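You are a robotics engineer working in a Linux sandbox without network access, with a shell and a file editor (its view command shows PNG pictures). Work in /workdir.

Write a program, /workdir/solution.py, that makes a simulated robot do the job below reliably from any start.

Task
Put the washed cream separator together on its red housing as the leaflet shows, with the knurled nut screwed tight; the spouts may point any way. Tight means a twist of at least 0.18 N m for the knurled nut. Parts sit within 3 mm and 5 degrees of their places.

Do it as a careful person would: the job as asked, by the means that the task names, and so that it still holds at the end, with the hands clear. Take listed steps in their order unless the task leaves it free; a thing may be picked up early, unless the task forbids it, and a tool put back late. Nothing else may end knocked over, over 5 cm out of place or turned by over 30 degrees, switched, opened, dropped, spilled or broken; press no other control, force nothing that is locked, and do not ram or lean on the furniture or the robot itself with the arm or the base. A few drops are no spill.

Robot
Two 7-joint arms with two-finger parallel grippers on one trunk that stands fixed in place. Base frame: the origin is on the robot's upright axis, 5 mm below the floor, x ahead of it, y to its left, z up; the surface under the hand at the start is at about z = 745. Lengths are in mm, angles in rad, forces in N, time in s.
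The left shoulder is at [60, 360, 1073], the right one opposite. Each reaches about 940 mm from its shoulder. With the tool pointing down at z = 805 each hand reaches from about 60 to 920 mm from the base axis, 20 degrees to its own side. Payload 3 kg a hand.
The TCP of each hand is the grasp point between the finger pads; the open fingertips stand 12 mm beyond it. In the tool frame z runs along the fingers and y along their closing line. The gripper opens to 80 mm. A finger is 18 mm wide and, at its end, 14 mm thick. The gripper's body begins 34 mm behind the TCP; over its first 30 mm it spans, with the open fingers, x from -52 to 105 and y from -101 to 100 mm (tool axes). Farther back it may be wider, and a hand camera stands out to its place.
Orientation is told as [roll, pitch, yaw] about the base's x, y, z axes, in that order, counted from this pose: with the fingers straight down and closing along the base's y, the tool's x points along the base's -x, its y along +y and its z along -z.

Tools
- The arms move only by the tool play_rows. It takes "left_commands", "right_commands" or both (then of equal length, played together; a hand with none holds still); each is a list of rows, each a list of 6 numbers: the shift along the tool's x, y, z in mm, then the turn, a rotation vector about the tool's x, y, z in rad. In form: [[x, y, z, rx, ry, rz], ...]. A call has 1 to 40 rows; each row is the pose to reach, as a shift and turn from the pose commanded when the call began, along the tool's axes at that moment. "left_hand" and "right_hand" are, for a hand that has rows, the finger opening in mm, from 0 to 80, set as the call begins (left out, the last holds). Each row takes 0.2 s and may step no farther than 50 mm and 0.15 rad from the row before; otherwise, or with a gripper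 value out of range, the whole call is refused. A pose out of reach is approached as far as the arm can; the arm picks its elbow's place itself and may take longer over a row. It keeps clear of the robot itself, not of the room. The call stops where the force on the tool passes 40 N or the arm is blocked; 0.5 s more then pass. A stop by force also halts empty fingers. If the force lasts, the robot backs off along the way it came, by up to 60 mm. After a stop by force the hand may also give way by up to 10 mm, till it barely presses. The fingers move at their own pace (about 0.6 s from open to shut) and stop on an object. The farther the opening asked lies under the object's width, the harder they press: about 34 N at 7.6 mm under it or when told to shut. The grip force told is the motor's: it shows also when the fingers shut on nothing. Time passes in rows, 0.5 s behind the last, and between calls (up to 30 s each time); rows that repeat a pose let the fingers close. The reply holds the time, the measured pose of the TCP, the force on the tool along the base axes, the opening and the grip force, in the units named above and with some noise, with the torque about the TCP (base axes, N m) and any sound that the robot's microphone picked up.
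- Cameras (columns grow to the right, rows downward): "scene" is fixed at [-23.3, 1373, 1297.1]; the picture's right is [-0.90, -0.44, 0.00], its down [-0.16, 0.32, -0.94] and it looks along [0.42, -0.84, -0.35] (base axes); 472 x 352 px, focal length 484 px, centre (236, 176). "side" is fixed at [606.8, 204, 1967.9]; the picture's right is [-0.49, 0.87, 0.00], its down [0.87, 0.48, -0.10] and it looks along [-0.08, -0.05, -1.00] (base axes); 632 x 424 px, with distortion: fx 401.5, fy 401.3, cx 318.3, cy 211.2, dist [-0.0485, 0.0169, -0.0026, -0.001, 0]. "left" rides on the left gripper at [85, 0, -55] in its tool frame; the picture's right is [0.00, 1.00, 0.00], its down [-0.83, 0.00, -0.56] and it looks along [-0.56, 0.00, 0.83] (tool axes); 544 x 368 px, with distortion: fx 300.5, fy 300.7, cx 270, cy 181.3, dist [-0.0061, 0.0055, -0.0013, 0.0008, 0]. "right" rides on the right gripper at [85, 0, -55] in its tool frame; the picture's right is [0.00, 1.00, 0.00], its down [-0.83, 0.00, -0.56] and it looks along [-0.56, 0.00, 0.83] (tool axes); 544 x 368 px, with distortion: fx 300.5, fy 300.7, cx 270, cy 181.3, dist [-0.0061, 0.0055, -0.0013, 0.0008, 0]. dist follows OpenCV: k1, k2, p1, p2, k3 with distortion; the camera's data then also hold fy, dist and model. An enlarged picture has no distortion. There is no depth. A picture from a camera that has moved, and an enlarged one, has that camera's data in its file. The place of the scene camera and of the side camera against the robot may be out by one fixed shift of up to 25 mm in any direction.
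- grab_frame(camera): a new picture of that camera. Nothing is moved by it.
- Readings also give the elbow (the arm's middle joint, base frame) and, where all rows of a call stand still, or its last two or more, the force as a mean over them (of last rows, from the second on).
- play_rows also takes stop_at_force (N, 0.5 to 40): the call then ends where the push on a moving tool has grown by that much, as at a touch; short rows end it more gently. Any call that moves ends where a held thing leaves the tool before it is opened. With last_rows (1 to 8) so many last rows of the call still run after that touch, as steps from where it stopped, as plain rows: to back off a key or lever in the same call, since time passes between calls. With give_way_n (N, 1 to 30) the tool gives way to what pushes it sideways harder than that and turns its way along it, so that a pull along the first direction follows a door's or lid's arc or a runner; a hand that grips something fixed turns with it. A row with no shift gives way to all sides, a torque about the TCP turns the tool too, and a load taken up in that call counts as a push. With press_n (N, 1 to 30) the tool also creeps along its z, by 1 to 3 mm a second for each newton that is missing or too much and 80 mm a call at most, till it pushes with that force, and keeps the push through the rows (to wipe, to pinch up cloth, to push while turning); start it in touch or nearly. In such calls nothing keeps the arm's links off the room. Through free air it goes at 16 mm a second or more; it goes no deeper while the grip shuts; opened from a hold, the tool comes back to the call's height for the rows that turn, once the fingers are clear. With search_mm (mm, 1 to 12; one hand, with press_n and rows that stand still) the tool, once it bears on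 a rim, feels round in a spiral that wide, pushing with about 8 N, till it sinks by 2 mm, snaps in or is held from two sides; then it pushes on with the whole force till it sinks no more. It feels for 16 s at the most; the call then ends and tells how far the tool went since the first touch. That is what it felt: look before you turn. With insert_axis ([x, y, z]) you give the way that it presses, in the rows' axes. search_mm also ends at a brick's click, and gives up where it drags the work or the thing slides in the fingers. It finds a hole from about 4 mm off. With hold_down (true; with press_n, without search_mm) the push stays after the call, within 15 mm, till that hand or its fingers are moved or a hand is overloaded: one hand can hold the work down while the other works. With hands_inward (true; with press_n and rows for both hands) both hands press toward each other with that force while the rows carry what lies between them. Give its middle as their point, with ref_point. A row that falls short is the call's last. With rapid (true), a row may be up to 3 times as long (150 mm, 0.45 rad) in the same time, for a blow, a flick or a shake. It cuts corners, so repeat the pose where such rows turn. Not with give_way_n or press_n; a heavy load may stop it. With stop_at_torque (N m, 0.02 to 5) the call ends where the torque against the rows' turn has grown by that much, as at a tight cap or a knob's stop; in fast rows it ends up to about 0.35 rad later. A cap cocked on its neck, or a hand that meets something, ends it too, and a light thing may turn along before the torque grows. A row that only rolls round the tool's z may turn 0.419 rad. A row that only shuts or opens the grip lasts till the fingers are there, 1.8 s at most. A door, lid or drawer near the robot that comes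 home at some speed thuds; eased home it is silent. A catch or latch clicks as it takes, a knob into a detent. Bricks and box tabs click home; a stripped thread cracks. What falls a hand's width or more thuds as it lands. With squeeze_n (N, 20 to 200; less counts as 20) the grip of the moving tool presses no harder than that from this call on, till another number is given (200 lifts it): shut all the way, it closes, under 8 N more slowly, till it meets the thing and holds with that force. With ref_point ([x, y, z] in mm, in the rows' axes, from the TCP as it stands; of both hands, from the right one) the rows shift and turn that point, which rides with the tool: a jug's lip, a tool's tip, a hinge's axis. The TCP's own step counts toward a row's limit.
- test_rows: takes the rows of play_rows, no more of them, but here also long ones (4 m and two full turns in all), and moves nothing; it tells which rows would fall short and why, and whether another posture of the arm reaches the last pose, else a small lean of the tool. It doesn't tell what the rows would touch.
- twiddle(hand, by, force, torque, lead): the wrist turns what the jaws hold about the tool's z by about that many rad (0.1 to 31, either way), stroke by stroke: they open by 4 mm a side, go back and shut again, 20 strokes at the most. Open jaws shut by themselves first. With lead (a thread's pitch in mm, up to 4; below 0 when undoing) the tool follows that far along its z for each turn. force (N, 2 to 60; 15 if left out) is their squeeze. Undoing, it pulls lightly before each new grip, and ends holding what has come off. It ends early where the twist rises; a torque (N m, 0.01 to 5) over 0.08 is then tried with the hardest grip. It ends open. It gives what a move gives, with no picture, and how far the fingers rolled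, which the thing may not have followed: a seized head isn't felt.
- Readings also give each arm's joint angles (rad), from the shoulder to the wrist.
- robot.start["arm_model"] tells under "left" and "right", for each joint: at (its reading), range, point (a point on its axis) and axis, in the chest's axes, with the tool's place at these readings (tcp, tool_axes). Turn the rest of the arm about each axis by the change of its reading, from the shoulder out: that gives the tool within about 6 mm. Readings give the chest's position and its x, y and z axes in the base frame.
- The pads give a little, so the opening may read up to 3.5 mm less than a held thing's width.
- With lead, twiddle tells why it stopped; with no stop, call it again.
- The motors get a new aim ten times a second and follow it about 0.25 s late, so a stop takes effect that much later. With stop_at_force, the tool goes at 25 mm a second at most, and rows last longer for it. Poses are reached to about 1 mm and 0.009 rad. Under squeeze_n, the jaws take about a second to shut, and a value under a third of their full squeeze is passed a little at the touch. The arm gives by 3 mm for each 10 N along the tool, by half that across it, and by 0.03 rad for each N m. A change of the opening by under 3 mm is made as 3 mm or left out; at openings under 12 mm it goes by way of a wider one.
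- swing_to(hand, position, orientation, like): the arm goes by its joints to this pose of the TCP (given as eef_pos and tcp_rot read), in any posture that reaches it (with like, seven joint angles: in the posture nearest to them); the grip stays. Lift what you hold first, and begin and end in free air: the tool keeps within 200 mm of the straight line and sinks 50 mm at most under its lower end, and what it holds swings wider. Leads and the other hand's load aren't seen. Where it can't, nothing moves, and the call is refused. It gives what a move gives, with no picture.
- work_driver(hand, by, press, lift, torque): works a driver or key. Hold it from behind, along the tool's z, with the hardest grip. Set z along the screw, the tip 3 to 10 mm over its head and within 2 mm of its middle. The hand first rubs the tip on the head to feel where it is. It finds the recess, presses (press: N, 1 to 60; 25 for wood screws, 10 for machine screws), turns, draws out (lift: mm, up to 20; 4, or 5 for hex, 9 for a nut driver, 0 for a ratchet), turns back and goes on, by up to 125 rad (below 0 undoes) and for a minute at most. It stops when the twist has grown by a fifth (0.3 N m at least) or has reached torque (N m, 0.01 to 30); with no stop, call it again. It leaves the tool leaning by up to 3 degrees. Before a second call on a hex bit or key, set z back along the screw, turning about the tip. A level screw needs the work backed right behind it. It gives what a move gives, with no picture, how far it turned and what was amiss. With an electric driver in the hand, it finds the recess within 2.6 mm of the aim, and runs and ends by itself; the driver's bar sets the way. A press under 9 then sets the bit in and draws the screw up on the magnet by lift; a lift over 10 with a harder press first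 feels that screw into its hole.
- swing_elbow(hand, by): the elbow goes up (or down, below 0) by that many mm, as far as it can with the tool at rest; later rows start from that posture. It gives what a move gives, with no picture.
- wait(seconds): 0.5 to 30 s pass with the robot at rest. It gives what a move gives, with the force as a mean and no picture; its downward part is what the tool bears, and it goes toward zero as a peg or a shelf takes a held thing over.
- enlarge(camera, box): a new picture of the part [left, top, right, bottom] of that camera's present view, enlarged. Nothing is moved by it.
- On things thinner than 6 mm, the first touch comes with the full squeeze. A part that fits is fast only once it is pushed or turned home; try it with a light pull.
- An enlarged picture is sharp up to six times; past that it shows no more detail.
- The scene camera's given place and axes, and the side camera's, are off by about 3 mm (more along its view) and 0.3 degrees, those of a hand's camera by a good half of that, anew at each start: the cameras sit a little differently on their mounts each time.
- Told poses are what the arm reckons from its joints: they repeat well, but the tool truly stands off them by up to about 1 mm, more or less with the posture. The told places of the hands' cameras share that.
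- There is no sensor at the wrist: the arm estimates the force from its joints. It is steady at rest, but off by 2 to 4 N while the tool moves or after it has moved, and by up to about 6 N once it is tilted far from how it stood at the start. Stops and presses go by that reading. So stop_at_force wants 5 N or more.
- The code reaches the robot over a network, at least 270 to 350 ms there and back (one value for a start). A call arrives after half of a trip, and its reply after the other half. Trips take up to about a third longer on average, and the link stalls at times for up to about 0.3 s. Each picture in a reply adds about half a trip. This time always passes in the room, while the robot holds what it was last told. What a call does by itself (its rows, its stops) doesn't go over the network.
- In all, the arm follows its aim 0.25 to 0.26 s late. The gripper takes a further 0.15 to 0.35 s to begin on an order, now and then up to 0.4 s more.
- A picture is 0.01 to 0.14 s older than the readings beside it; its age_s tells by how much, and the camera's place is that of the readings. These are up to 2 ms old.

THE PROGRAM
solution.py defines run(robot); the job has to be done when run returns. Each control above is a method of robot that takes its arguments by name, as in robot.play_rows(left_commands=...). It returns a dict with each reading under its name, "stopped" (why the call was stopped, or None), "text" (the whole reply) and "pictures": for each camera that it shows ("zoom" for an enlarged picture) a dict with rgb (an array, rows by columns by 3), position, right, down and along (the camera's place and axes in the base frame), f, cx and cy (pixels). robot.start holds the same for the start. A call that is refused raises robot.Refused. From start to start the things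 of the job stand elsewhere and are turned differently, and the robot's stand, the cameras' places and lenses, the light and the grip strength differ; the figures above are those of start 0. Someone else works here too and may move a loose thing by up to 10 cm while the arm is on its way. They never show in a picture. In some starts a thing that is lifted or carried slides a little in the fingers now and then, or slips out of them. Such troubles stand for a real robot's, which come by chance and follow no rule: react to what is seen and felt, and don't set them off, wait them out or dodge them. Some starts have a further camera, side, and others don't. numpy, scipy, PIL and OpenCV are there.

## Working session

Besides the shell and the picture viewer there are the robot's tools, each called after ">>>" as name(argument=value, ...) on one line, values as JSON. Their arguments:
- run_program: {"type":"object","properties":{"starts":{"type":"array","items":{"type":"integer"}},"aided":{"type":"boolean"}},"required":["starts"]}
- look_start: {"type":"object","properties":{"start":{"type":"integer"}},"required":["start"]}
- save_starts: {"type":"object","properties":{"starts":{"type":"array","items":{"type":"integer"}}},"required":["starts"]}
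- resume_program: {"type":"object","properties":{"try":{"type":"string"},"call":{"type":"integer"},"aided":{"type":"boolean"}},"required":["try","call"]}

Start 0 reads:
time_s: 0.0
left_eef_pos: [500.3, 260.5, 1040.7]
left_tcp_rot: [0.0, 0.0, -0.001]
left_contact_force: [0.0, 0.0, 0.0]
left_ft_torque: [0.0, 0.0, 0.0]
left_opening: 80.1
left_finger_force: 0.0
left_joint angles: [0.117, -0.253, 0.103, 2.431, 0.031, 0.962, 0.197]
left_elbow: [59.0, 351.9, 1399.2]
right_eef_pos: [621.2, -194.3, 1077.2]
right_tcp_rot: [0.0, 0.0, 0.002]
right_contact_force: [0.0, 0.0, 0.0]
right_ft_torque: [0.0, 0.0, 0.0]
right_opening: 80.1
right_finger_force: 0.0
right_joint angles: [0.194, 0.106, 0.096, 1.918, -0.012, 1.117, 0.293]
right_elbow: [172.1, -330.2, 1378.0]
chest position: [-0.0, 0.0, 1073.0]
chest axes: [[1.0, 0.0003, 0.0], [-0.0003, 1.0, 0.0], [0.0, 0.0, 1.0]]
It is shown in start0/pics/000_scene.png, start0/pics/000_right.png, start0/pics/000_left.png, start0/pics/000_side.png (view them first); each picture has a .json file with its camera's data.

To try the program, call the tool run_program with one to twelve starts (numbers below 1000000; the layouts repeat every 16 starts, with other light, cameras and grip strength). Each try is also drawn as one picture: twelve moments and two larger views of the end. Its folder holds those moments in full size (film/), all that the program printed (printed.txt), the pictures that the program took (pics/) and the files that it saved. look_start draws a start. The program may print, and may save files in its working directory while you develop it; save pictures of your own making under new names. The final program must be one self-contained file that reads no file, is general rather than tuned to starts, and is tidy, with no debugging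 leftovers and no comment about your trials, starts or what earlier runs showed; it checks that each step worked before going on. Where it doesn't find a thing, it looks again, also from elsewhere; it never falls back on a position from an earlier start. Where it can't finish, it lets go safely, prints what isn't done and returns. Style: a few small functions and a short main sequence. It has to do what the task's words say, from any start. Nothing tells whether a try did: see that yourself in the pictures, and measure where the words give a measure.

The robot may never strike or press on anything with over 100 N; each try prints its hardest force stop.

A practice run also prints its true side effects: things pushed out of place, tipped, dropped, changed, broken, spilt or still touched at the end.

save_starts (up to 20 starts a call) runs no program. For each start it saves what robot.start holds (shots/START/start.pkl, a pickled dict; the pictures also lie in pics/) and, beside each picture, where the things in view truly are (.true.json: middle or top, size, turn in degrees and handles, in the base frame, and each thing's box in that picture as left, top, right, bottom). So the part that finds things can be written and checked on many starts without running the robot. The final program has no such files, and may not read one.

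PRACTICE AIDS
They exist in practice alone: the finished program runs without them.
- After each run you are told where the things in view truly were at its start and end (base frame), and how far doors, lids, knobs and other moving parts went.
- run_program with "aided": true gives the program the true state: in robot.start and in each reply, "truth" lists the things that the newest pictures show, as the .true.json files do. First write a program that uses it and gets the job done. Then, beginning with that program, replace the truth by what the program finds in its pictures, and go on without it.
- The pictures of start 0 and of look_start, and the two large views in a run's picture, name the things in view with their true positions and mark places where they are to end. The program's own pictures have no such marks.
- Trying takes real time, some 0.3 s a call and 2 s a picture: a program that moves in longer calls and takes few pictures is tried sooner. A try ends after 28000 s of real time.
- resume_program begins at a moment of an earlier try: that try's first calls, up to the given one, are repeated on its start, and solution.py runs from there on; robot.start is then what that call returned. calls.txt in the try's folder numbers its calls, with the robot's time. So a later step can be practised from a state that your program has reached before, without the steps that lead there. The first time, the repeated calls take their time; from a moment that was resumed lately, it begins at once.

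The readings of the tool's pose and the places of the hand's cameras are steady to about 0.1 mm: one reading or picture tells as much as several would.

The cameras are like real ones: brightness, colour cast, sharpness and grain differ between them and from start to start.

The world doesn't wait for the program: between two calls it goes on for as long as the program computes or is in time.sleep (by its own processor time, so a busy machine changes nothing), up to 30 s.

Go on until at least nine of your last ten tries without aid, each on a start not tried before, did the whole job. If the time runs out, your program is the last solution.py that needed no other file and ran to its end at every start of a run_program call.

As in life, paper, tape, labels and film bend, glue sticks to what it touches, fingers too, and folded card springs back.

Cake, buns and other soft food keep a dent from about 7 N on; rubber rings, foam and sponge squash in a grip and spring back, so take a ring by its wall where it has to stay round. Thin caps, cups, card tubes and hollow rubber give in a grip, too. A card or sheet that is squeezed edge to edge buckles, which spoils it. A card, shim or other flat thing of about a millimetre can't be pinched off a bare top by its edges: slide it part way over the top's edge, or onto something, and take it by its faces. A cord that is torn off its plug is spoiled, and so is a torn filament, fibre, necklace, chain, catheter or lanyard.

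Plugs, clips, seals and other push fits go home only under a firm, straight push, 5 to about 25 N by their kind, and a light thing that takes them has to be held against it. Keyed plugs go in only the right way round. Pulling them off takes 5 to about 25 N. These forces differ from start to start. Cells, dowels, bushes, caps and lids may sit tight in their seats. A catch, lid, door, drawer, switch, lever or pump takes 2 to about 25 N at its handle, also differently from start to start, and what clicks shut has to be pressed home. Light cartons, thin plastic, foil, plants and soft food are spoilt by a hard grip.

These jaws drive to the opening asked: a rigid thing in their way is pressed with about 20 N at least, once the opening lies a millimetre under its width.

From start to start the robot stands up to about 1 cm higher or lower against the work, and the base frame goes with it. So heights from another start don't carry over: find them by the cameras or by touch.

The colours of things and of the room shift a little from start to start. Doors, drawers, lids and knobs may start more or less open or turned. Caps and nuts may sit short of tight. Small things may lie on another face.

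```bash
cd /workdir && ls -laR . | head -50 && cat start0/pics/*.json; nproc; free -g; python3 -c "import cv2, scipy, numpy; print(cv2.__version__, scipy.__version__, numpy.__version__)"; pip list 2>/dev/null
```

```text
.:
total 16
drwxr-xr-x  4 agent agent 4096 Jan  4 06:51 .
drwxr-xr-x 22 root  root  4096 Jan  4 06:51 ..
drwxr-xr-x  2 agent agent 4096 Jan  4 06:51 pics
drwxr-xr-x  3 agent agent 4096 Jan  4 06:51 start0

./pics:
total 8
drwxr-xr-x 2 agent agent 4096 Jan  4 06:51 .
drwxr-xr-x 4 agent agent 4096 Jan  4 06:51 ..

./start0:
total 12
drwxr-xr-x 3 agent agent 4096 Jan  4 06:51 .
drwxr-xr-x 4 agent agent 4096 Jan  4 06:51 ..
drwxr-xr-x 2 agent agent 4096 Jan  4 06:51 pics

./start0/pics:
total 1192
drwxr-xr-x 2 agent agent   4096 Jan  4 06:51 .
drwxr-xr-x 3 agent agent   4096 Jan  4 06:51 ..
-rw-r--r-- 1 agent agent    271 Jan  1  1970 000_left.json
-rw-r--r-- 1 agent agent 260287 Jan  1  1970 000_left.png
-rw-r--r-- 1 agent agent    271 Jan  1  1970 000_right.json
-rw-r--r-- 1 agent agent 292287 Jan  1  1970 000_right.png
-rw-r--r-- 1 agent agent    197 Jan  1  1970 000_scene.json
-rw-r--r-- 1 agent agent 248256 Jan  1  1970 000_scene.png
-rw-r--r-- 1 agent agent    275 Jan  1  1970 000_side.json
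-rw-r--r-- 1 agent agent 385382 Jan  1  1970 000_side.png
{"position": [415.8, 261.0, 1095.5], "right": [0.001, 1.0, 0.0007], "down": [0.8268, -0.0012, 0.5626], "along": [0.5626, 0.0001, -0.8268], "f": 300.5, "cx": 270.0, "cy": 181.3, "fy": 300.7, "dist": [-0.0061, 0.0055, -0.0013, 0.0008, 0], "model": "radial", "age_s": 0.038}{"position": [536.2, -194.5, 1132.8], "right": [-0.0024, 1.0, 0.0002], "down": [0.8265, 0.0019, 0.563], "along": [0.563, 0.0015, -0.8265], "f": 300.5, "cx": 270.0, "cy": 181.3, "fy": 300.7, "dist": [-0.0061, 0.0055, -0.0013, 0.0008, 0], "model": "radial", "age_s": 0.043}{"position": [-23.3, 1373.0, 1297.1], "right": [-0.8963, -0.4435, 0.0], "down": [-0.1559, 0.3152, -0.9361], "along": [0.4152, -0.839, -0.3516], "f": 483.6, "cx": 236.0, "cy": 176.0, "age_s": 0.091}{"position": [606.8, 204.0, 1967.9], "right": [-0.4857, 0.8742, 0.0], "down": [0.8702, 0.4834, -0.0955], "along": [-0.0835, -0.0464, -0.9954], "f": 401.5, "cx": 318.3, "cy": 211.2, "fy": 401.3, "dist": [-0.0485, 0.0169, -0.0026, -0.001, 0], "model": "radial", "age_s": 0.076}2
               total        used        free      shared  buff/cache   available
Mem:               3           0           3           0           0           3
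Swap:              0           0           0
4.12.0 1.16.1 2.3.5
```

View /workdir/start0/pics/000_scene.png

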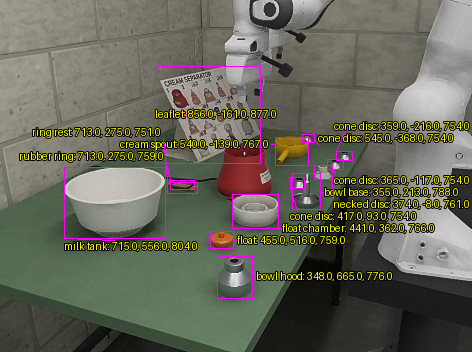

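View /workdir/start0/pics/000_side.png

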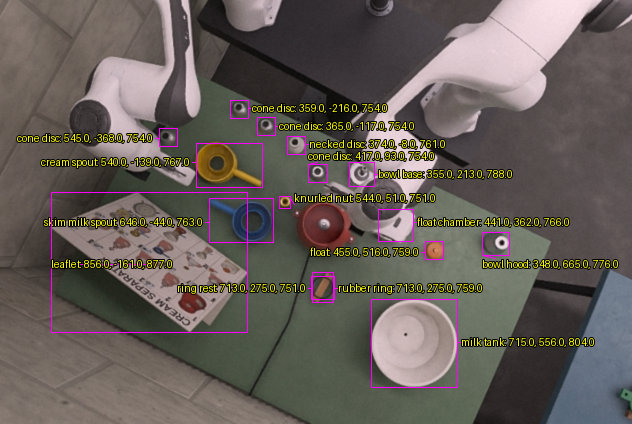

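View /workdir/start0/pics/000_left.png

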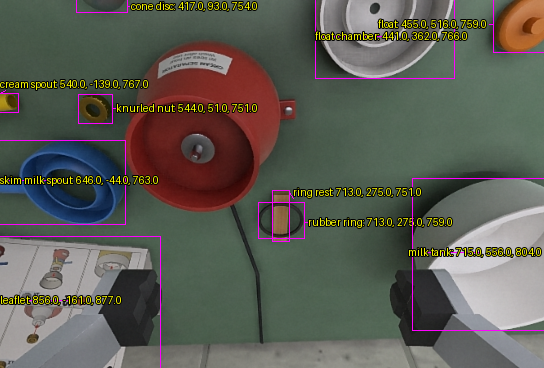

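View /workdir/start0/pics/000_right.png

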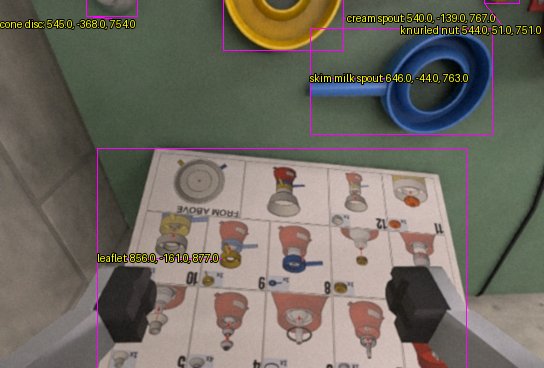

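>>> save_starts(starts=[0,1,2,3,4,5,6,7,8,9,10,11,12,13,14,15])

```text
shots/0: start.pkl, pics/000_scene.true.json, pics/000_right.true.json, pics/000_left.true.json, pics/000_side.true.json
shots/1: start.pkl, pics/000_scene.true.json, pics/000_right.true.json, pics/000_left.true.json, pics/000_side.true.json
shots/2: start.pkl, pics/000_scene.true.json, pics/000_right.true.json, pics/000_left.true.json, pics/000_side.true.json
shots/3: start.pkl, pics/000_scene.true.json, pics/000_right.true.json, pics/000_left.true.json, pics/000_side.true.json
shots/4: start.pkl, pics/000_scene.true.json, pics/000_right.true.json, pics/000_left.true.json, pics/000_side.true.json
shots/5: start.pkl, pics/000_scene.true.json, pics/000_right.true.json, pics/000_left.true.json, pics/000_side.true.json
shots/6: start.pkl, pics/000_scene.true.json, pics/000_right.true.json, pics/000_left.true.json, pics/000_side.true.json
shots/7: start.pkl, pics/000_scene.true.json, pics/000_right.true.json, pics/000_left.true.json, pics/000_side.true.json
shots/8: start.pkl, pics/000_scene.true.json, pics/000_right.true.json, pics/000_left.true.json, pics/000_side.true.json
shots/9: start.pkl, pics/000_scene.true.json, pics/000_right.true.json, pics/000_left.true.json, pics/000_side.true.json
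shots/10: start.pkl, pics/000_scene.true.json, pics/000_right.true.json, pics/000_left.true.json, pics/000_side.true.json
shots/11: start.pkl, pics/000_scene.true.json, pics/000_right.true.json, pics/000_left.true.json, pics/000_side.true.json
shots/12: start.pkl, pics/000_scene.true.json, pics/000_right.true.json, pics/000_left.true.json, pics/000_side.true.json
shots/13: start.pkl, pics/000_scene.true.json, pics/000_right.true.json, pics/000_left.true.json, pics/000_side.true.json
shots/14: start.pkl, pics/000_scene.true.json, pics/000_right.true.json, pics/000_left.true.json, pics/000_side.true.json
shots/15: start.pkl, pics/000_scene.true.json, pics/000_right.true.json, pics/000_left.true.json, pics/000_side.true.json
```

```bash
cd /workdir && ls shots/0 shots/0/pics; cat shots/0/pics/000_side.true.json; python3 -c "
import pickle
d=pickle.load(open('shots/0/start.pkl','rb'))
for k,v in d.items():
    if k=='pictures':
        for c,p in v.items(): print(c,{a:(b if a!='rgb' else b.shape) for a,b in p.items()})
    else: print(k,repr(v))
"
```

```text
shots/0:
pics
start.pkl

shots/0/pics:
000_left.json
000_left.png
000_left.true.json
000_right.json
000_right.png
000_right.true.json
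000_scene.json
000_scene.png
000_scene.true.json
000_side.json
000_side.png
000_side.true.json
{"time_s": 0.0, "things": [{"name": "bowl base", "centre": [355.0, 213.0, 788.0], "size": [76.0, 76.0, 86.0], "yaw": -92.0, "tilt": 0, "foot_top_z": [745.0, 831.0], "box": [349, 162, 374, 186]}, {"name": "rubber ring", "centre": [713.0, 275.0, 759.0], "size": [68.0, 68.0, 4.0], "yaw": -90.0, "tilt": 0, "foot_top_z": [757.0, 761.0], "box": [311, 276, 334, 299]}, {"name": "cone disc", "centre": [417.0, 93.0, 754.0], "size": [57.0, 57.0, 19.0], "yaw": 5.0, "tilt": 0, "foot_top_z": [745.0, 764.0], "box": [308, 164, 327, 182]}, {"name": "cone disc", "centre": [545.0, -368.0, 754.0], "size": [57.0, 57.0, 19.0], "yaw": 120.0, "tilt": 0, "foot_top_z": [745.0, 764.0], "box": [159, 128, 177, 146]}, {"name": "cone disc", "centre": [365.0, -117.0, 754.0], "size": [57.0, 57.0, 19.0], "yaw": -76.0, "tilt": 0, "foot_top_z": [745.0, 764.0], "box": [257, 117, 275, 135]}, {"name": "cone disc", "centre": [359.0, -216.0, 754.0], "size": [57.0, 57.0, 19.0], "yaw": -20.0, "tilt": 0, "foot_top_z": [745.0, 764.0], "box": [230, 100, 248, 118]}, {"name": "necked disc", "centre": [374.0, -8.0, 761.0], "size": [57.0, 57.0, 33.0], "yaw": 154.0, "tilt": 0, "foot_top_z": [745.0, 778.0], "box": [287, 136, 305, 154]}, {"name": "bowl hood", "centre": [348.0, 665.0, 776.0], "size": [68.0, 68.0, 62.0], "yaw": 97.0, "tilt": 0, "foot_top_z": [745.0, 807.0], "box": [482, 232, 509, 255]}, {"name": "skim milk spout", "centre": [646.0, -44.0, 763.0], "size": [204.0, 116.0, 37.0], "yaw": -87.0, "tilt": 0, "foot_top_z": [745.0, 782.0], "box": [209, 198, 273, 242]}, {"name": "cream spout", "centre": [540.0, -139.0, 767.0], "size": [204.0, 116.0, 45.0], "yaw": 94.0, "tilt": 0, "foot_top_z": [745.0, 790.0], "box": [196, 143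, 262, 187]}, {"name": "float chamber", "centre": [441.0, 362.0, 766.0], "size": [116.0, 116.0, 43.0], "yaw": -64.0, "tilt": 0, "foot_top_z": [745.0, 788.0], "box": [378, 209, 413, 241]}, {"name": "float", "centre": [455.0, 516.0, 759.0], "size": [52.0, 52.0, 29.0], "yaw": 28.0, "tilt": 0, "foot_top_z": [745.0, 774.0], "box": [425, 241, 443, 259]}, {"name": "milk tank", "centre": [715.0, 556.0, 804.0], "size": [231.0, 231.0, 118.0], "yaw": 108.0, "tilt": 0, "foot_top_z": [745.0, 863.0], "box": [371, 299, 457, 387]}, {"name": "knurled nut", "centre": [544.0, 51.0, 751.0], "size": [33.0, 33.0, 12.0], "yaw": -90.0, "tilt": 0, "foot_top_z": [745.0, 757.0], "box": [279, 196, 290, 208]}, {"name": "leaflet", "centre": [856.0, -161.0, 877.0], "size": [420.0, 193.0, 265.0], "yaw": -96.0, "tilt": 0, "foot_top_z": [745.0, 1010.0], "box": [51, 192, 247, 332]}, {"name": "ring rest", "centre": [713.0, 275.0, 751.0], "size": [90.0, 22.0, 12.0], "yaw": 0.0, "tilt": 0, "foot_top_z": [745.0, 757.0], "box": [312, 272, 333, 302]}]}stopped None
text 'time_s: 0.0\nleft_eef_pos: [500.3, 260.5, 1040.7]\nleft_tcp_rot: [0.0, 0.0, -0.001]\nleft_contact_force: [0.0, 0.0, 0.0]\nleft_ft_torque: [0.0, 0.0, 0.0]\nleft_opening: 80.1\nleft_finger_force: 0.0\nleft_joint angles: [0.117, -0.253, 0.103, 2.431, 0.031, 0.962, 0.197]\nleft_elbow: [59.0, 351.9, 1399.2]\nright_eef_pos: [621.2, -194.3, 1077.2]\nright_tcp_rot: [0.0, 0.0, 0.002]\nright_contact_force: [0.0, 0.0, 0.0]\nright_ft_torque: [0.0, 0.0, 0.0]\nright_opening: 80.1\nright_finger_force: 0.0\nright_joint angles: [0.194, 0.106, 0.096, 1.918, -0.012, 1.117, 0.293]\nright_elbow: [172.1, -330.2, 1378.0]\nchest position: [-0.0, 0.0, 1073.0]\nchest axes: [[1.0, 0.0003, 0.0], [-0.0003, 1.0, 0.0], [0.0, 0.0, 1.0]]'
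time_s 0.0
left_eef_pos [500.3, 260.5, 1040.7]
left_tcp_rot [0.0, 0.0, -0.001]
left_contact_force [0.0, 0.0, 0.0]
left_ft_torque [0.0, 0.0, 0.0]
left_opening 80.1
left_finger_force 0.0
left_joint angles [0.117, -0.253, 0.103, 2.431, 0.031, 0.962, 0.197]
left_elbow [59.0, 351.9, 1399.2]
right_eef_pos [621.2, -194.3, 1077.2]
right_tcp_rot [0.0, 0.0, 0.002]
right_contact_force [0.0, 0.0, 0.0]
right_ft_torque [0.0, 0.0, 0.0]
right_opening 80.1
right_finger_force 0.0
right_joint angles [0.194, 0.106, 0.096, 1.918, -0.012, 1.117, 0.293]
right_elbow [172.1, -330.2, 1378.0]
chest position [-0.0, 0.0, 1073.0]
chest axes [[1.0, 0.0003, 0.0], [-0.0003, 1.0, 0.0], [0.0, 0.0, 1.0]]
scene {'position': array([ -23.3, 1373. , 1297.1]), 'right': array([-0.8963, -0.4435,  0.    ]), 'down': array([-0.1559,  0.3152, -0.9361]), 'along': array([ 0.4152, -0.839 , -0.3516]), 'f': 483.6, 'cx': 236.0, 'cy': 176.0, 'age_s': 0.091, 'rgb': (352, 472, 3)}
right {'position': array([ 536.2, -194.5, 1132.8]), 'right': array([-2.4e-03,  1.0e+00,  2.0e-04]), 'down': array([0.8265, 0.0019, 0.563 ]), 'along': array([ 0.563 ,  0.0015, -0.8265]), 'f': 300.5, 'cx': 270.0, 'cy': 181.3, 'fy': 300.7, 'dist': array([-0.0061,  0.0055, -0.0013,  0.0008,  0.    ]), 'model': 'radial', 'age_s': 0.043, 'rgb': (368, 544, 3)}
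left {'position': array([ 415.8,  261. , 1095.5]), 'right': array([1.e-03, 1.e+00, 7.e-04]), 'down': array([ 0.8268, -0.0012,  0.5626]), 'along': array([ 5.626e-01,  1.000e-04, -8.268e-01]), 'f': 300.5, 'cx': 270.0, 'cy': 181.3, 'fy': 300.7, 'dist': array([-0.0061,  0.0055, -0.0013,  0.0008,  0.    ]), 'model': 'radial', 'age_s': 0.038, 'rgb': (368, 544, 3)}
side {'position': array([ 606.8,  204. , 1967.9]), 'right': array([-0.4857,  0.8742,  0.    ]), 'down': array([ 0.8702,  0.4834, -0.0955]), 'along': array([-0.0835, -0.0464, -0.9954]), 'f': 401.5, 'cx': 318.3, 'cy': 211.2, 'fy': 401.3, 'dist': array([-0.0485,  0.0169, -0.0026, -0.001 ,  0.    ]), 'model': 'radial', 'age_s': 0.076, 'rgb': (424, 632, 3)}
arm_model {'left': {'at': [0.11711, -0.25255, 0.10263, 2.43072, 0.03072, 0.96255, 0.19722], 'range': [[-2.86234, 2.86234], [-1.72788, 1.72788], [-2.86234, 2.86234], [0.10472, 3.03687], [-2.86234, 2.86234], [-0.57596, 3.12414], [-3.64774, 2.07694]], 'point': [[60.0, 360.0, 0.0], [60.0, 360.0, 0.0], [-18.4, 369.2, 306.0], [59.5, 351.5, 326.5], [414.1, 277.5, 174.7], [414.1, 277.5, 174.7], [500.4, 260.2, 67.7]], 'axis': [[0.0, 0.0, -1.0], [0.1168, 0.9932, 0.0], [0.2482, -0.0292, -0.9683], [0.2148, 0.9763, 0.0256], [-0.8045, 0.162, 0.5715], [0.1976, 0.9803, 0.0003], [-0.0001, -0.0003, 1.0]], 'slides': [False, False, False, False, False, False, False], 'tcp': [500.4, 260.2, -32.3], 'tool_axes': [[-1.0, 0.0017, -0.0001], [0.0017, 1.0, 0.0003], [0.0001, 0.0003, -1.0]]}, 'right': {'at': [0.1946, 0.10716, 0.09599, 1.91794, -0.01187, 1.11649, 0.29356], 'range': [[-2.86234, 2.86234], [-1.72788, 1.72788], [-2.86234, 2.86234], [0.10472, 3.03687], [-2.86234, 2.86234], [-0.57596, 3.12414], [-3.64774, 2.07694]], 'point': [[60.0, -360.0, 0.0], [60.0, -360.0, 0.0], [93.1, -353.5, 314.2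], [171.7, -329.9, 305.4], [536.8, -220.0, 211.3], [536.8, -220.0, 211.3], [621.1, -194.4, 104.3]], 'axis': [[0.0, 0.0, 1.0], [-0.1933, 0.9811, 0.0], [0.1049, 0.0207, 0.9943], [-0.2859, 0.9582, 0.0102], [0.86, 0.2613, -0.4383], [-0.2909, 0.9568, -0.0004], [0.0006, -0.0002, -1.0]], 'slides': [False, False, False, False, False, False, False], 'tcp': [621.2, -194.4, 4.3], 'tool_axes': [[-1.0, -0.0016, -0.0006], [-0.0016, 1.0, -0.0002], [0.0006, -0.0002, -1.0]]}}
```

```bash
cd /workdir && cat > truth.py <<'E'
import json,glob,pickle,os
def things(s):
    out={}
    for f in sorted(glob.glob(f'shots/{s}/pics/*.true.json')):
        for t in json.load(open(f))['things']:
            out[(t['name'],tuple(t['centre']))]=t
    return list(out.values())
if __name__=='__main__':
  for s in range(16):
    d=pickle.load(open(f'shots/{s}/start.pkl','rb'))
    print('==',s,d['left_eef_pos'],d['right_eef_pos'],d['left_tcp_rot'],d['right_tcp_rot'],{c:(p['rgb'].shape[:2],p['f']) for c,p in d['pictures'].items()})
    print('; '.join(f"{t['name']} {[int(v) for v in t['centre'][:2]]} {[int(v) for v in t['size']]} y{int(t['yaw'])}"+(f" TILT{t['tilt']}" if t['tilt'] else '') for t in sorted(things(s),key=lambda t:t['name'])), things(s)[0]['foot_top_z'])
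E
python3 truth.py
python3 -c "
from PIL import Image
for cam in ['side','scene']:
    im=Image.new('RGB',(4*480,4*330))
    for s in range(16):
        im.paste(Image.open(f'shots/{s}/pics/000_{cam}.png').resize((480,330)),((s%4)*480,(s//4)*330))
    im.save(f'pics/all_{cam}.png')
"
```

```text
== 0 [500.3, 260.5, 1040.7] [621.2, -194.3, 1077.2] [0.0, 0.0, -0.001] [0.0, 0.0, 0.002] {'scene': ((352, 472), 483.6), 'right': ((368, 544), 300.5), 'left': ((368, 544), 300.5), 'side': ((424, 632), 401.5)}
bowl base [355, 213] [76, 76, 86] y-92; bowl hood [348, 665] [68, 68, 62] y97; cone disc [417, 93] [57, 57, 19] y5; cone disc [545, -368] [57, 57, 19] y120; cone disc [365, -117] [57, 57, 19] y-76; cone disc [359, -216] [57, 57, 19] y-20; cream spout [540, -139] [204, 116, 45] y94; float [455, 516] [52, 52, 29] y28; float chamber [441, 362] [116, 116, 43] y-64; knurled nut [544, 51] [33, 33, 12] y-90; leaflet [856, -161] [420, 193, 265] y-96; milk tank [715, 556] [231, 231, 118] y108; necked disc [374, -8] [57, 57, 33] y154; ring rest [713, 275] [90, 22, 12] y0; rubber ring [713, 275] [68, 68, 4] y-90; skim milk spout [646, -44] [204, 116, 37] y-87 [745.0, 831.0]
== 1 [591.1, 157.4, 1143.8] [489.2, -250.6, 1126.8] [0.002, -0.005, 0.0] [0.0, 0.0, 0.0] {'scene': ((352, 472), 397.0), 'right': ((368, 544), 300.5), 'left': ((368, 544), 300.5), 'side': ((424, 632), 538.6)}
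bowl base [305, 0] [76, 76, 86] y-92; bowl hood [292, 378] [68, 68, 62] y102; cone disc [400, -112] [57, 57, 19] y55; cone disc [288, -156] [57, 57, 19] y-45; cone disc [335, -322] [57, 57, 19] y-84; cone disc [342, -448] [57, 57, 19] y-12; cream spout [512, -446] [204, 116, 45] y149; float [301, 478] [52, 52, 29] y-28; float chamber [292, 175] [116, 116, 43] y29; knurled nut [363, -221] [33, 33, 12] y-106; leaflet [769, -288] [420, 193, 265] y-94; milk tank [501, 400] [231, 231, 118] y-95; necked disc [574, -74] [57, 57, 33] y95; ring rest [689, 98] [90, 22, 12] y-19; rubber ring [689, 98] [68, 68, 4] y-109; skim milk spout [539, -226] [204, 116, 37] y-92 [743.0, 829.0]
== 2 [644.1, 246.0, 1090.6] [586.5, -308.4, 1035.8] [0.002, 0.0, -0.002] [-0.002, -0.001, 0.0] {'scene': ((352, 472), 436.0), 'right': ((368, 544), 300.5), 'left': ((368, 544), 300.5), 'side': ((424, 632), 339.5)}
bowl base [503, 69] [76, 76, 86] y-79; bowl hood [476, 429] [68, 68, 62] y-35; cone disc [541, -50] [57, 57, 19] y166; cone disc [588, -463] [57, 57, 19] y-43; cone disc [502, -234] [57, 57, 19] y172; cone disc [555, -322] [57, 57, 19] y-77; cream spout [735, -373] [204, 116, 45] y-102; float [433, 189] [52, 52, 29] y-23; float chamber [596, 266] [116, 116, 43] y-111; knurled nut [656, -33] [33, 33, 12] y35; milk tank [809, 481] [231, 231, 118] y-82; necked disc [620, -160] [57, 57, 33] y-143; ring rest [869, 189] [90, 22, 12] y19; rubber ring [869, 189] [68, 68, 4] y-71; skim milk spout [795, -111] [204, 116, 37] y-63 [742.0, 828.0]
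== 3 [405.4, 64.4, 1074.4] [452.5, -333.0, 1058.8] [0.0, 0.0, 0.0] [0.0, 0.0, 0.0] {'scene': ((352, 472), 386.7), 'right': ((368, 544), 300.5), 'left': ((368, 544), 300.5), 'side': ((424, 632), 409.9)}
bowl base [567, -136] [76, 76, 86] y31; bowl hood [605, 297] [68, 68, 62] y-81; cone disc [582, -300] [57, 57, 19] y-2; cone disc [477, -238] [57, 57, 19] y27; cone disc [495, -459] [57, 57, 19] y-164; cone disc [484, -623] [57, 57, 19] y-79; cream spout [668, -458] [204, 116, 45] y86; float [633, 174] [52, 52, 29] y-76; float chamber [565, 29] [116, 116, 43] y-176; knurled nut [564, -554] [33, 33, 12] y160; milk tank [869, 254] [231, 231, 118] y-64; necked disc [682, -293] [57, 57, 33] y-164; rubber ring [828, -7] [68, 68, 4] y-67; skim milk spout [788, -402] [204, 116, 37] y-96 [731.0, 817.0]
== 4 [616.5, 291.8, 1148.0] [627.1, -274.2, 1088.2] [-0.002, 0.0, 0.002] [0.0, 0.001, 0.002] {'scene': ((352, 472), 409.4), 'right': ((368, 544), 300.5), 'left': ((368, 544), 300.5), 'side': ((424, 632), 441.2)}
bowl base [306, 76] [76, 76, 86] y-177; bowl hood [477, 539] [68, 68, 62] y-139; cone disc [430, -114] [57, 57, 19] y138; cone disc [332, -140] [57, 57, 19] y21; cone disc [375, -241] [57, 57, 19] y-114; cone disc [316, -384] [57, 57, 19] y146; cream spout [544, -447] [204, 116, 45] y-98; float [345, 365] [52, 52, 29] y-91; float chamber [455, 269] [116, 116, 43] y-101; knurled nut [419, 96] [33, 33, 12] y-180; leaflet [898, -225] [420, 193, 265] y-103; milk tank [714, 408] [231, 231, 118] y-32; necked disc [435, 160] [57, 57, 33] y-99; ring rest [604, 181] [90, 22, 12] y4; rubber ring [604, 181] [68, 68, 4] y-86; skim milk spout [651, -149] [204, 116, 37] y1 [750.0, 836.0]
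== 5 [551.2, 177.5, 1062.2] [572.6, -289.3, 1136.7] [0.0, 0.0, 0.0] [0.0, 0.0, -0.002] {'scene': ((352, 472), 389.6), 'right': ((368, 544), 300.5), 'left': ((368, 544), 300.5), 'side': ((424, 632), 439.0)}
bowl base [400, -1] [76, 76, 86] y157; bowl hood [371, 474] [68, 68, 62] y180; cone disc [533, 152] [57, 57, 19] y-26; cone disc [365, -204] [57, 57, 19] y107; cone disc [492, -322] [57, 57, 19] y-138; cone disc [386, -341] [57, 57, 19] y-132; cream spout [643, -461] [204, 116, 45] y19; float [360, 267] [52, 52, 29] y13; float chamber [417, 129] [116, 116, 43] y-83; knurled nut [447, -555] [33, 33, 12] y-109; milk tank [551, 398] [231, 231, 118] y-173; necked disc [518, -210] [57, 57, 33] y-57; ring rest [691, 128] [90, 22, 12] y38; rubber ring [691, 128] [68, 68, 4] y-52; skim milk spout [641, -246] [204, 116, 37] y-91 [740.0, 826.0]
== 6 [564.1, 140.5, 1047.6] [576.4, -261.8, 1144.2] [0.0, 0.0, 0.002] [0.0, 0.004, 0.0] {'scene': ((352, 472), 366.9), 'right': ((368, 544), 300.5), 'left': ((368, 544), 300.5), 'side': ((424, 632), 409.7)}
bowl base [575, 12] [76, 76, 86] y81; bowl hood [632, 374] [68, 68, 62] y103; cone disc [617, -95] [57, 57, 19] y137; cone disc [552, -232] [57, 57, 19] y-81; cone disc [596, -350] [57, 57, 19] y-102; cone disc [707, -525] [57, 57, 19] y-76; cream spout [732, -359] [204, 116, 45] y91; float [694, 196] [52, 52, 29] y168; float chamber [575, 161] [116, 116, 43] y-98; knurled nut [746, -206] [33, 33, 12] y-97; milk tank [882, 389] [231, 231, 118] y-74; necked disc [639, -210] [57, 57, 33] y-94; ring rest [868, 59] [90, 22, 12] y23; rubber ring [868, 59] [68, 68, 4] y-67; skim milk spout [848, -266] [204, 116, 37] y-92 [747.0, 833.0]
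== 7 [535.6, 183.6, 1078.7] [552.0, -250.0, 1125.4] [0.0, 0.0, 0.0] [0.0, 0.0, 0.0] {'scene': ((352, 472), 468.4), 'right': ((368, 544), 300.5), 'left': ((368, 544), 300.5), 'side': ((424, 632), 471.5)}
bowl base [531, -69] [76, 76, 86] y-127; bowl hood [546, 364] [68, 68, 62] y-78; cone disc [543, -175] [57, 57, 19] y-82; cone disc [629, -246] [57, 57, 19] y-61; cone disc [678, -351] [57, 57, 19] y164; cone disc [478, -429] [57, 57, 19] y-9; cream spout [727, -527] [204, 116, 45] y-67; float [527, 263] [52, 52, 29] y89; float chamber [649, 136] [116, 116, 43] y-88; knurled nut [720, -237] [33, 33, 12] y-26; milk tank [820, 368] [231, 231, 118] y42; necked disc [508, 37] [57, 57, 33] y177; rubber ring [855, 23] [68, 68, 4] y-124; skim milk spout [830, -253] [204, 116, 37] y-93 [737.0, 823.0]
== 8 [519.6, 338.0, 1085.4] [633.0, -243.9, 1056.9] [0.0, 0.002, -0.002] [0.0, 0.0, 0.0] {'scene': ((352, 472), 455.6), 'right': ((368, 544), 300.5), 'left': ((368, 544), 300.5), 'side': ((424, 632), 376.2)}
bowl base [579, 104] [76, 76, 86] y9; bowl hood [504, 553] [68, 68, 62] y-6; cone disc [537, -24] [57, 57, 19] y154; cone disc [507, -128] [57, 57, 19] y-34; cone disc [560, -232] [57, 57, 19] y-75; cone disc [568, -364] [57, 57, 19] y51; cream spout [762, -259] [204, 116, 45] y78; float [519, 439] [52, 52, 29] y-31; float chamber [566, 295] [116, 116, 43] y-97; knurled nut [635, -135] [33, 33, 12] y-87; milk tank [806, 511] [231, 231, 118] y14; necked disc [626, 13] [57, 57, 33] y-108; rubber ring [828, 237] [68, 68, 4] y-103; skim milk spout [825, -39] [204, 116, 37] y15 [749.0, 835.0]
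== 9 [597.4, 259.2, 1088.2] [583.2, -319.2, 1136.3] [0.0, 0.002, 0.0] [0.003, -0.004, 0.0] {'scene': ((352, 472), 442.8), 'right': ((368, 544), 300.5), 'left': ((368, 544), 300.5), 'side': ((424, 632), 518.8)}
bowl base [540, 42] [76, 76, 86] y59; bowl hood [615, 463] [68, 68, 62] y-161; cone disc [559, -182] [57, 57, 19] y167; cone disc [586, -90] [57, 57, 19] y-20; cone disc [459, -241] [57, 57, 19] y-38; cone disc [466, -492] [57, 57, 19] y57; cream spout [625, -346] [204, 116, 45] y83; float [557, 305] [52, 52, 29] y80; float chamber [584, 177] [116, 116, 43] y-93; knurled nut [529, -324] [33, 33, 12] y19; milk tank [821, 413] [231, 231, 118] y6; necked disc [793, -91] [57, 57, 33] y-58; ring rest [822, 66] [90, 22, 12] y10; rubber ring [822, 66] [68, 68, 4] y-80; skim milk spout [742, -252] [204, 116, 37] y-97 [747.0, 833.0]
== 10 [508.9, 97.1, 1128.0] [434.4, -313.5, 1102.4] [0.002, 0.0, 0.0] [0.0, 0.0, 0.0] {'scene': ((352, 472), 483.6), 'right': ((368, 544), 300.5), 'left': ((368, 544), 300.5), 'side': ((424, 632), 447.8)}
bowl base [534, -18] [76, 76, 86] y111; bowl hood [652, 439] [68, 68, 62] y-103; cone disc [697, 110] [57, 57, 19] y-58; cone disc [551, -159] [57, 57, 19] y119; cone disc [531, -349] [57, 57, 19] y-66; cone disc [553, -528] [57, 57, 19] y109; cream spout [757, -546] [204, 116, 45] y-112; float [621, 253] [52, 52, 29] y-163; float chamber [563, 110] [116, 116, 43] y-91; knurled nut [641, -156] [33, 33, 12] y-164; milk tank [894, 345] [231, 231, 118] y-168; necked disc [641, -272] [57, 57, 33] y140; rubber ring [824, 100] [68, 68, 4] y-63; skim milk spout [789, -266] [204, 116, 37] y-81 [748.0, 834.0]
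== 11 [545.2, 204.1, 1127.7] [512.7, -233.6, 1057.1] [0.0, 0.0, 0.0] [0.0, 0.0, 0.0] {'scene': ((352, 472), 468.1), 'right': ((368, 544), 300.5), 'left': ((368, 544), 300.5), 'side': ((424, 632), 419.0)}
bowl base [558, 50] [76, 76, 86] y-82; bowl hood [589, 475] [68, 68, 62] y-44; cone disc [585, -102] [57, 57, 19] y-119; cone disc [590, -189] [57, 57, 19] y-81; cone disc [607, -281] [57, 57, 19] y92; cone disc [639, -441] [57, 57, 19] y-100; cream spout [813, -426] [204, 116, 45] y166; float [531, 224] [52, 52, 29] y-145; float chamber [670, 229] [116, 116, 43] y-41; knurled nut [715, -229] [33, 33, 12] y-133; milk tank [815, 500] [231, 231, 118] y155; necked disc [687, -112] [57, 57, 33] y-138; rubber ring [848, 176] [68, 68, 4] y-115; skim milk spout [843, -171] [204, 116, 37] y-92 [741.0, 827.0]
== 12 [658.4, 218.5, 1115.9] [459.2, -270.2, 1088.0] [0.0, 0.0, 0.0] [0.0, 0.002, 0.0] {'scene': ((352, 472), 403.9), 'right': ((368, 544), 300.5), 'left': ((368, 544), 300.5), 'side': ((424, 632), 453.8)}
bowl base [604, -1] [76, 76, 86] y-164; bowl hood [518, 404] [68, 68, 62] y81; cone disc [556, -173] [57, 57, 19] y96; cone disc [593, -286] [57, 57, 19] y95; cone disc [586, -478] [57, 57, 19] y-61; cone disc [609, -362] [57, 57, 19] y-84; cream spout [761, -410] [204, 116, 45] y103; float [550, 301] [52, 52, 29] y151; float chamber [559, 128] [116, 116, 43] y6; knurled nut [885, -324] [33, 33, 12] y85; milk tank [773, 365] [231, 231, 118] y-77; necked disc [703, -223] [57, 57, 33] y7; ring rest [819, 109] [90, 22, 12] y-17; rubber ring [819, 109] [68, 68, 4] y-107; skim milk spout [876, -137] [204, 116, 37] y100 [740.0, 826.0]
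== 13 [576.4, 165.4, 1065.7] [478.7, -248.7, 1070.6] [0.0, 0.0, 0.0] [0.0, 0.0, -0.003] {'scene': ((352, 472), 483.6), 'right': ((368, 544), 300.5), 'left': ((368, 544), 300.5), 'side': ((424, 632), 430.7)}
bowl base [386, 10] [76, 76, 86] y9; bowl hood [472, 483] [68, 68, 62] y-102; cone disc [347, -158] [57, 57, 19] y18; cone disc [362, -255] [57, 57, 19] y104; cone disc [387, -350] [57, 57, 19] y-95; cone disc [356, -427] [57, 57, 19] y-96; cream spout [502, -336] [204, 116, 45] y91; float [478, 386] [52, 52, 29] y0; float chamber [397, 185] [116, 116, 43] y114; knurled nut [611, -110] [33, 33, 12] y51; milk tank [680, 341] [231, 231, 118] y81; necked disc [457, -175] [57, 57, 33] y10; ring rest [695, 125] [90, 22, 12] y4; rubber ring [695, 125] [68, 68, 4] y-86; skim milk spout [644, -266] [204, 116, 37] y-91 [739.0, 825.0]
== 14 [576.5, -42.6, 1131.2] [437.3, -476.8, 1060.3] [0.0, 0.0, 0.0] [0.0, 0.0, 0.0] {'scene': ((352, 472), 374.2), 'right': ((368, 544), 300.5), 'left': ((368, 544), 300.5), 'side': ((424, 632), 397.9)}
bowl base [380, -204] [76, 76, 86] y90; bowl hood [344, 172] [68, 68, 62] y-40; cone disc [493, -334] [57, 57, 19] y-26; cone disc [478, -712] [57, 57, 19] y66; cone disc [388, -528] [57, 57, 19] y94; cone disc [437, -615] [57, 57, 19] y138; cream spout [550, -507] [204, 116, 45] y97; float [292, 353] [52, 52, 29] y73; float chamber [360, -38] [116, 116, 43] y-81; knurled nut [720, -196] [33, 33, 12] y178; milk tank [610, 220] [231, 231, 118] y-16; necked disc [632, -111] [57, 57, 33] y5; ring rest [721, -52] [90, 22, 12] y18; rubber ring [721, -52] [68, 68, 4] y-72; skim milk spout [642, -389] [204, 116, 37] y-83 [745.0, 831.0]
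== 15 [497.0, 141.2, 1033.5] [607.3, -258.5, 1031.1] [0.0, 0.0, -0.003] [0.0, 0.0, -0.002] {'scene': ((352, 472), 432.5), 'right': ((368, 544), 300.5), 'left': ((368, 544), 300.5), 'side': ((424, 632), 466.9)}
bowl base [570, 71] [76, 76, 86] y137; bowl hood [541, 356] [68, 68, 62] y123; cone disc [607, -68] [57, 57, 19] y139; cone disc [588, -183] [57, 57, 19] y-74; cone disc [670, -310] [57, 57, 19] y-72; cone disc [644, -443] [57, 57, 19] y-167; cream spout [782, -310] [204, 116, 45] y96; float [534, 470] [52, 52, 29] y8; float chamber [707, 176] [116, 116, 43] y128; knurled nut [781, -176] [33, 33, 12] y-84; milk tank [775, 455] [231, 231, 118] y-128; necked disc [687, -156] [57, 57, 33] y-123; rubber ring [875, 243] [68, 68, 4] y-94; skim milk spout [875, -192] [204, 116, 37] y-84 [731.0, 817.0]
```

View /workdir/pics/all_side.png

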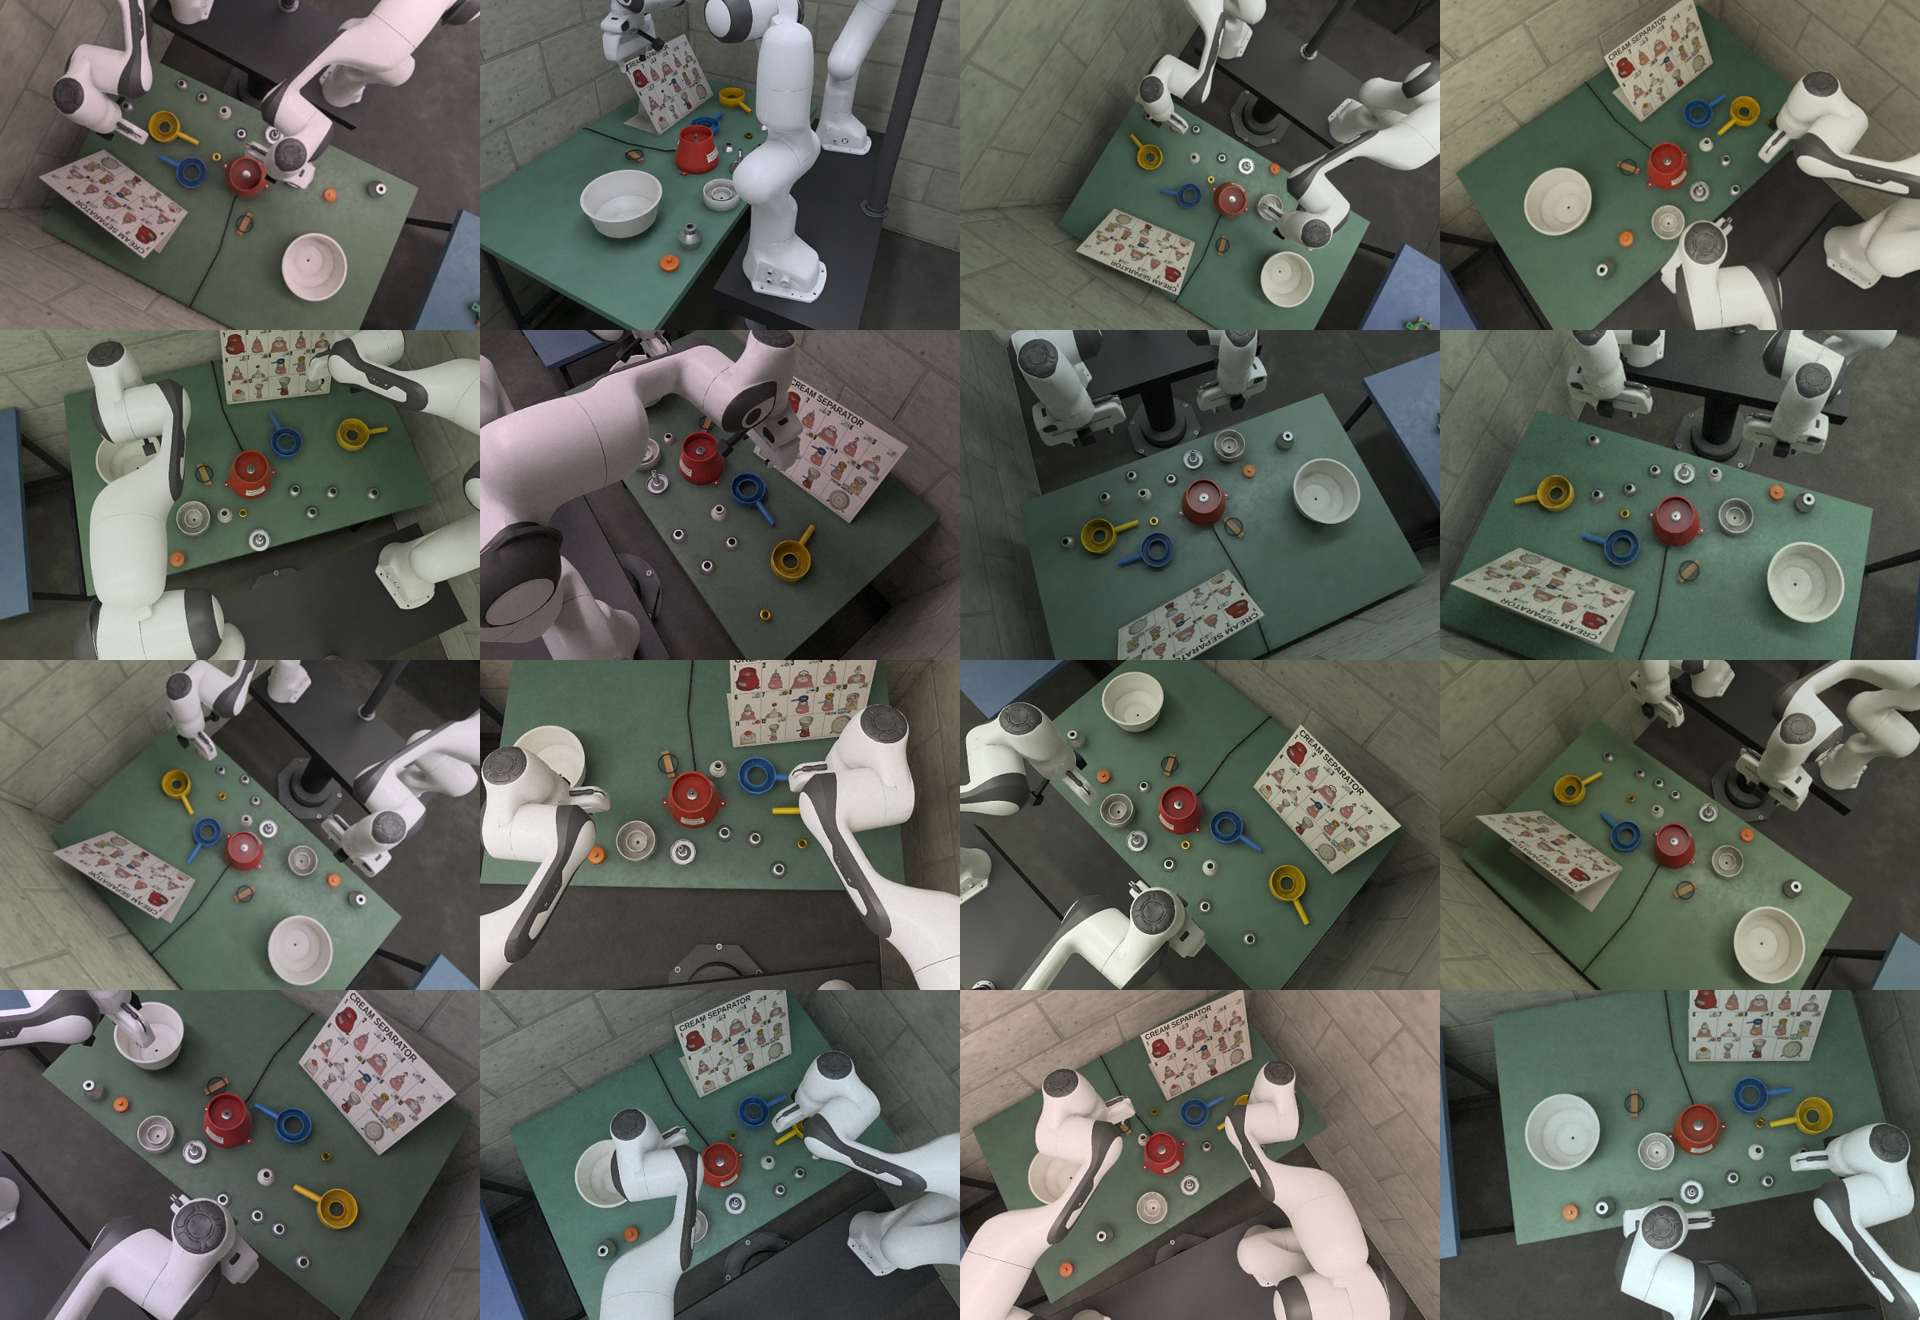

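```bash
cd /workdir && cat > base.py <<'E'
import numpy as np, cv2, pickle, time
from scipy.spatial.transform import Rotation as Rot
R0 = np.diag([-1., 1., -1.])
def ori(yaw=0., pitch=0., roll=0.):
    return Rot.from_euler('xyz', [roll, pitch, yaw]).as_matrix() @ R0
class Arm:
    def __init__(s, robot, side):
        s.r, s.side = robot, side
        s.take(robot.start)
        s.cp, s.cR = s.p.copy(), s.R.copy()
    def take(s, rep):
        s.rep = rep
        s.p = np.array(rep[s.side + '_eef_pos'], float)
        s.R = Rot.from_euler('xyz', rep[s.side + '_tcp_rot']).as_matrix() @ R0
        s.open = rep[s.side + '_opening']
        s.F = np.array(rep[s.side + '_contact_force'], float)
        return rep
    def play(s, rows, hand=None, **kw):
        kw[s.side + '_commands'] = [[float(v) for v in r] for r in rows]
        if hand is not None: kw[s.side + '_hand'] = float(hand)
        return s.take(s.r.play_rows(**kw))
    def go(s, p, R=None, hand=None, step=40., **kw):
        R = s.R if R is None else R
        d = s.R.T @ (np.array(p, float) - s.p)
        w = Rot.from_matrix(s.R.T @ R).as_rotvec()
        n = int(max(1, np.ceil(np.linalg.norm(d) / step), np.ceil(np.linalg.norm(w) / .14)))
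        n = min(n, 40)
        rep = s.play([np.r_[d, w] * (i + 1) / n for i in range(n)], hand, **kw)
        print(s.side, 'go', np.round(p, 1), '->', s.p, rep[s.side + '_tcp_rot'], 'F', s.F, 'op', s.open, 't', rep['time_s'], rep['stopped'], list(rep['pictures']))
        return rep
    def look_at(s, target, dist, yaw=0., pitch=0.):
        R = ori(yaw, pitch)
        cam = np.array(target, float) - dist * (R @ np.array([-.5626, 0, .8268]))
        return s.go(cam - R @ np.array([85., 0, -55]), R)
def project(pic, P):
    d = np.asarray(P, float) - pic['position']
    z = d @ pic['along']
    return np.stack([pic['cx'] + pic['f'] * (d @ pic['right']) / z, pic['cy'] + pic.get('fy', pic['f']) * (d @ pic['down']) / z], -1)
E
cat base.py > solution.py; cat >> solution.py <<'E'
def run(robot):
    print([a for a in dir(robot) if not a.startswith('__')])
    R = Arm(robot, 'right')
    rep = R.look_at([850,-161,890], 430, 0, -0.35)
    print(rep['text'])
    rep = robot.grab_frame(camera='right')
    print(rep['text'], rep.keys())
    for y in (70,140,210):
      for x in (110,215,320):
        rep = robot.enlarge(camera='right', box=[x,y,x+125,y+90])
    print(rep['text'], {k:(v if k!='rgb' else v.shape) for k,v in rep['pictures']['zoom'].items()})
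    rep = robot.enlarge(camera='right', box=[90,50,450,320])
    print(rep['text'], {k:(v if k!='rgb' else v.shape) for k,v in rep['pictures']['zoom'].items()})
    rep = robot.enlarge(camera='right', box=[0,0,544,368])
    print(rep['text'], {k:(v if k!='rgb' else v.shape) for k,v in rep['pictures']['zoom'].items()})
    rep = robot.test_rows(right_commands=[[0,0,10,0,0,0],[-900,0,0,0,0,0]])
    print(rep)
E
```

```text
(no output)
```

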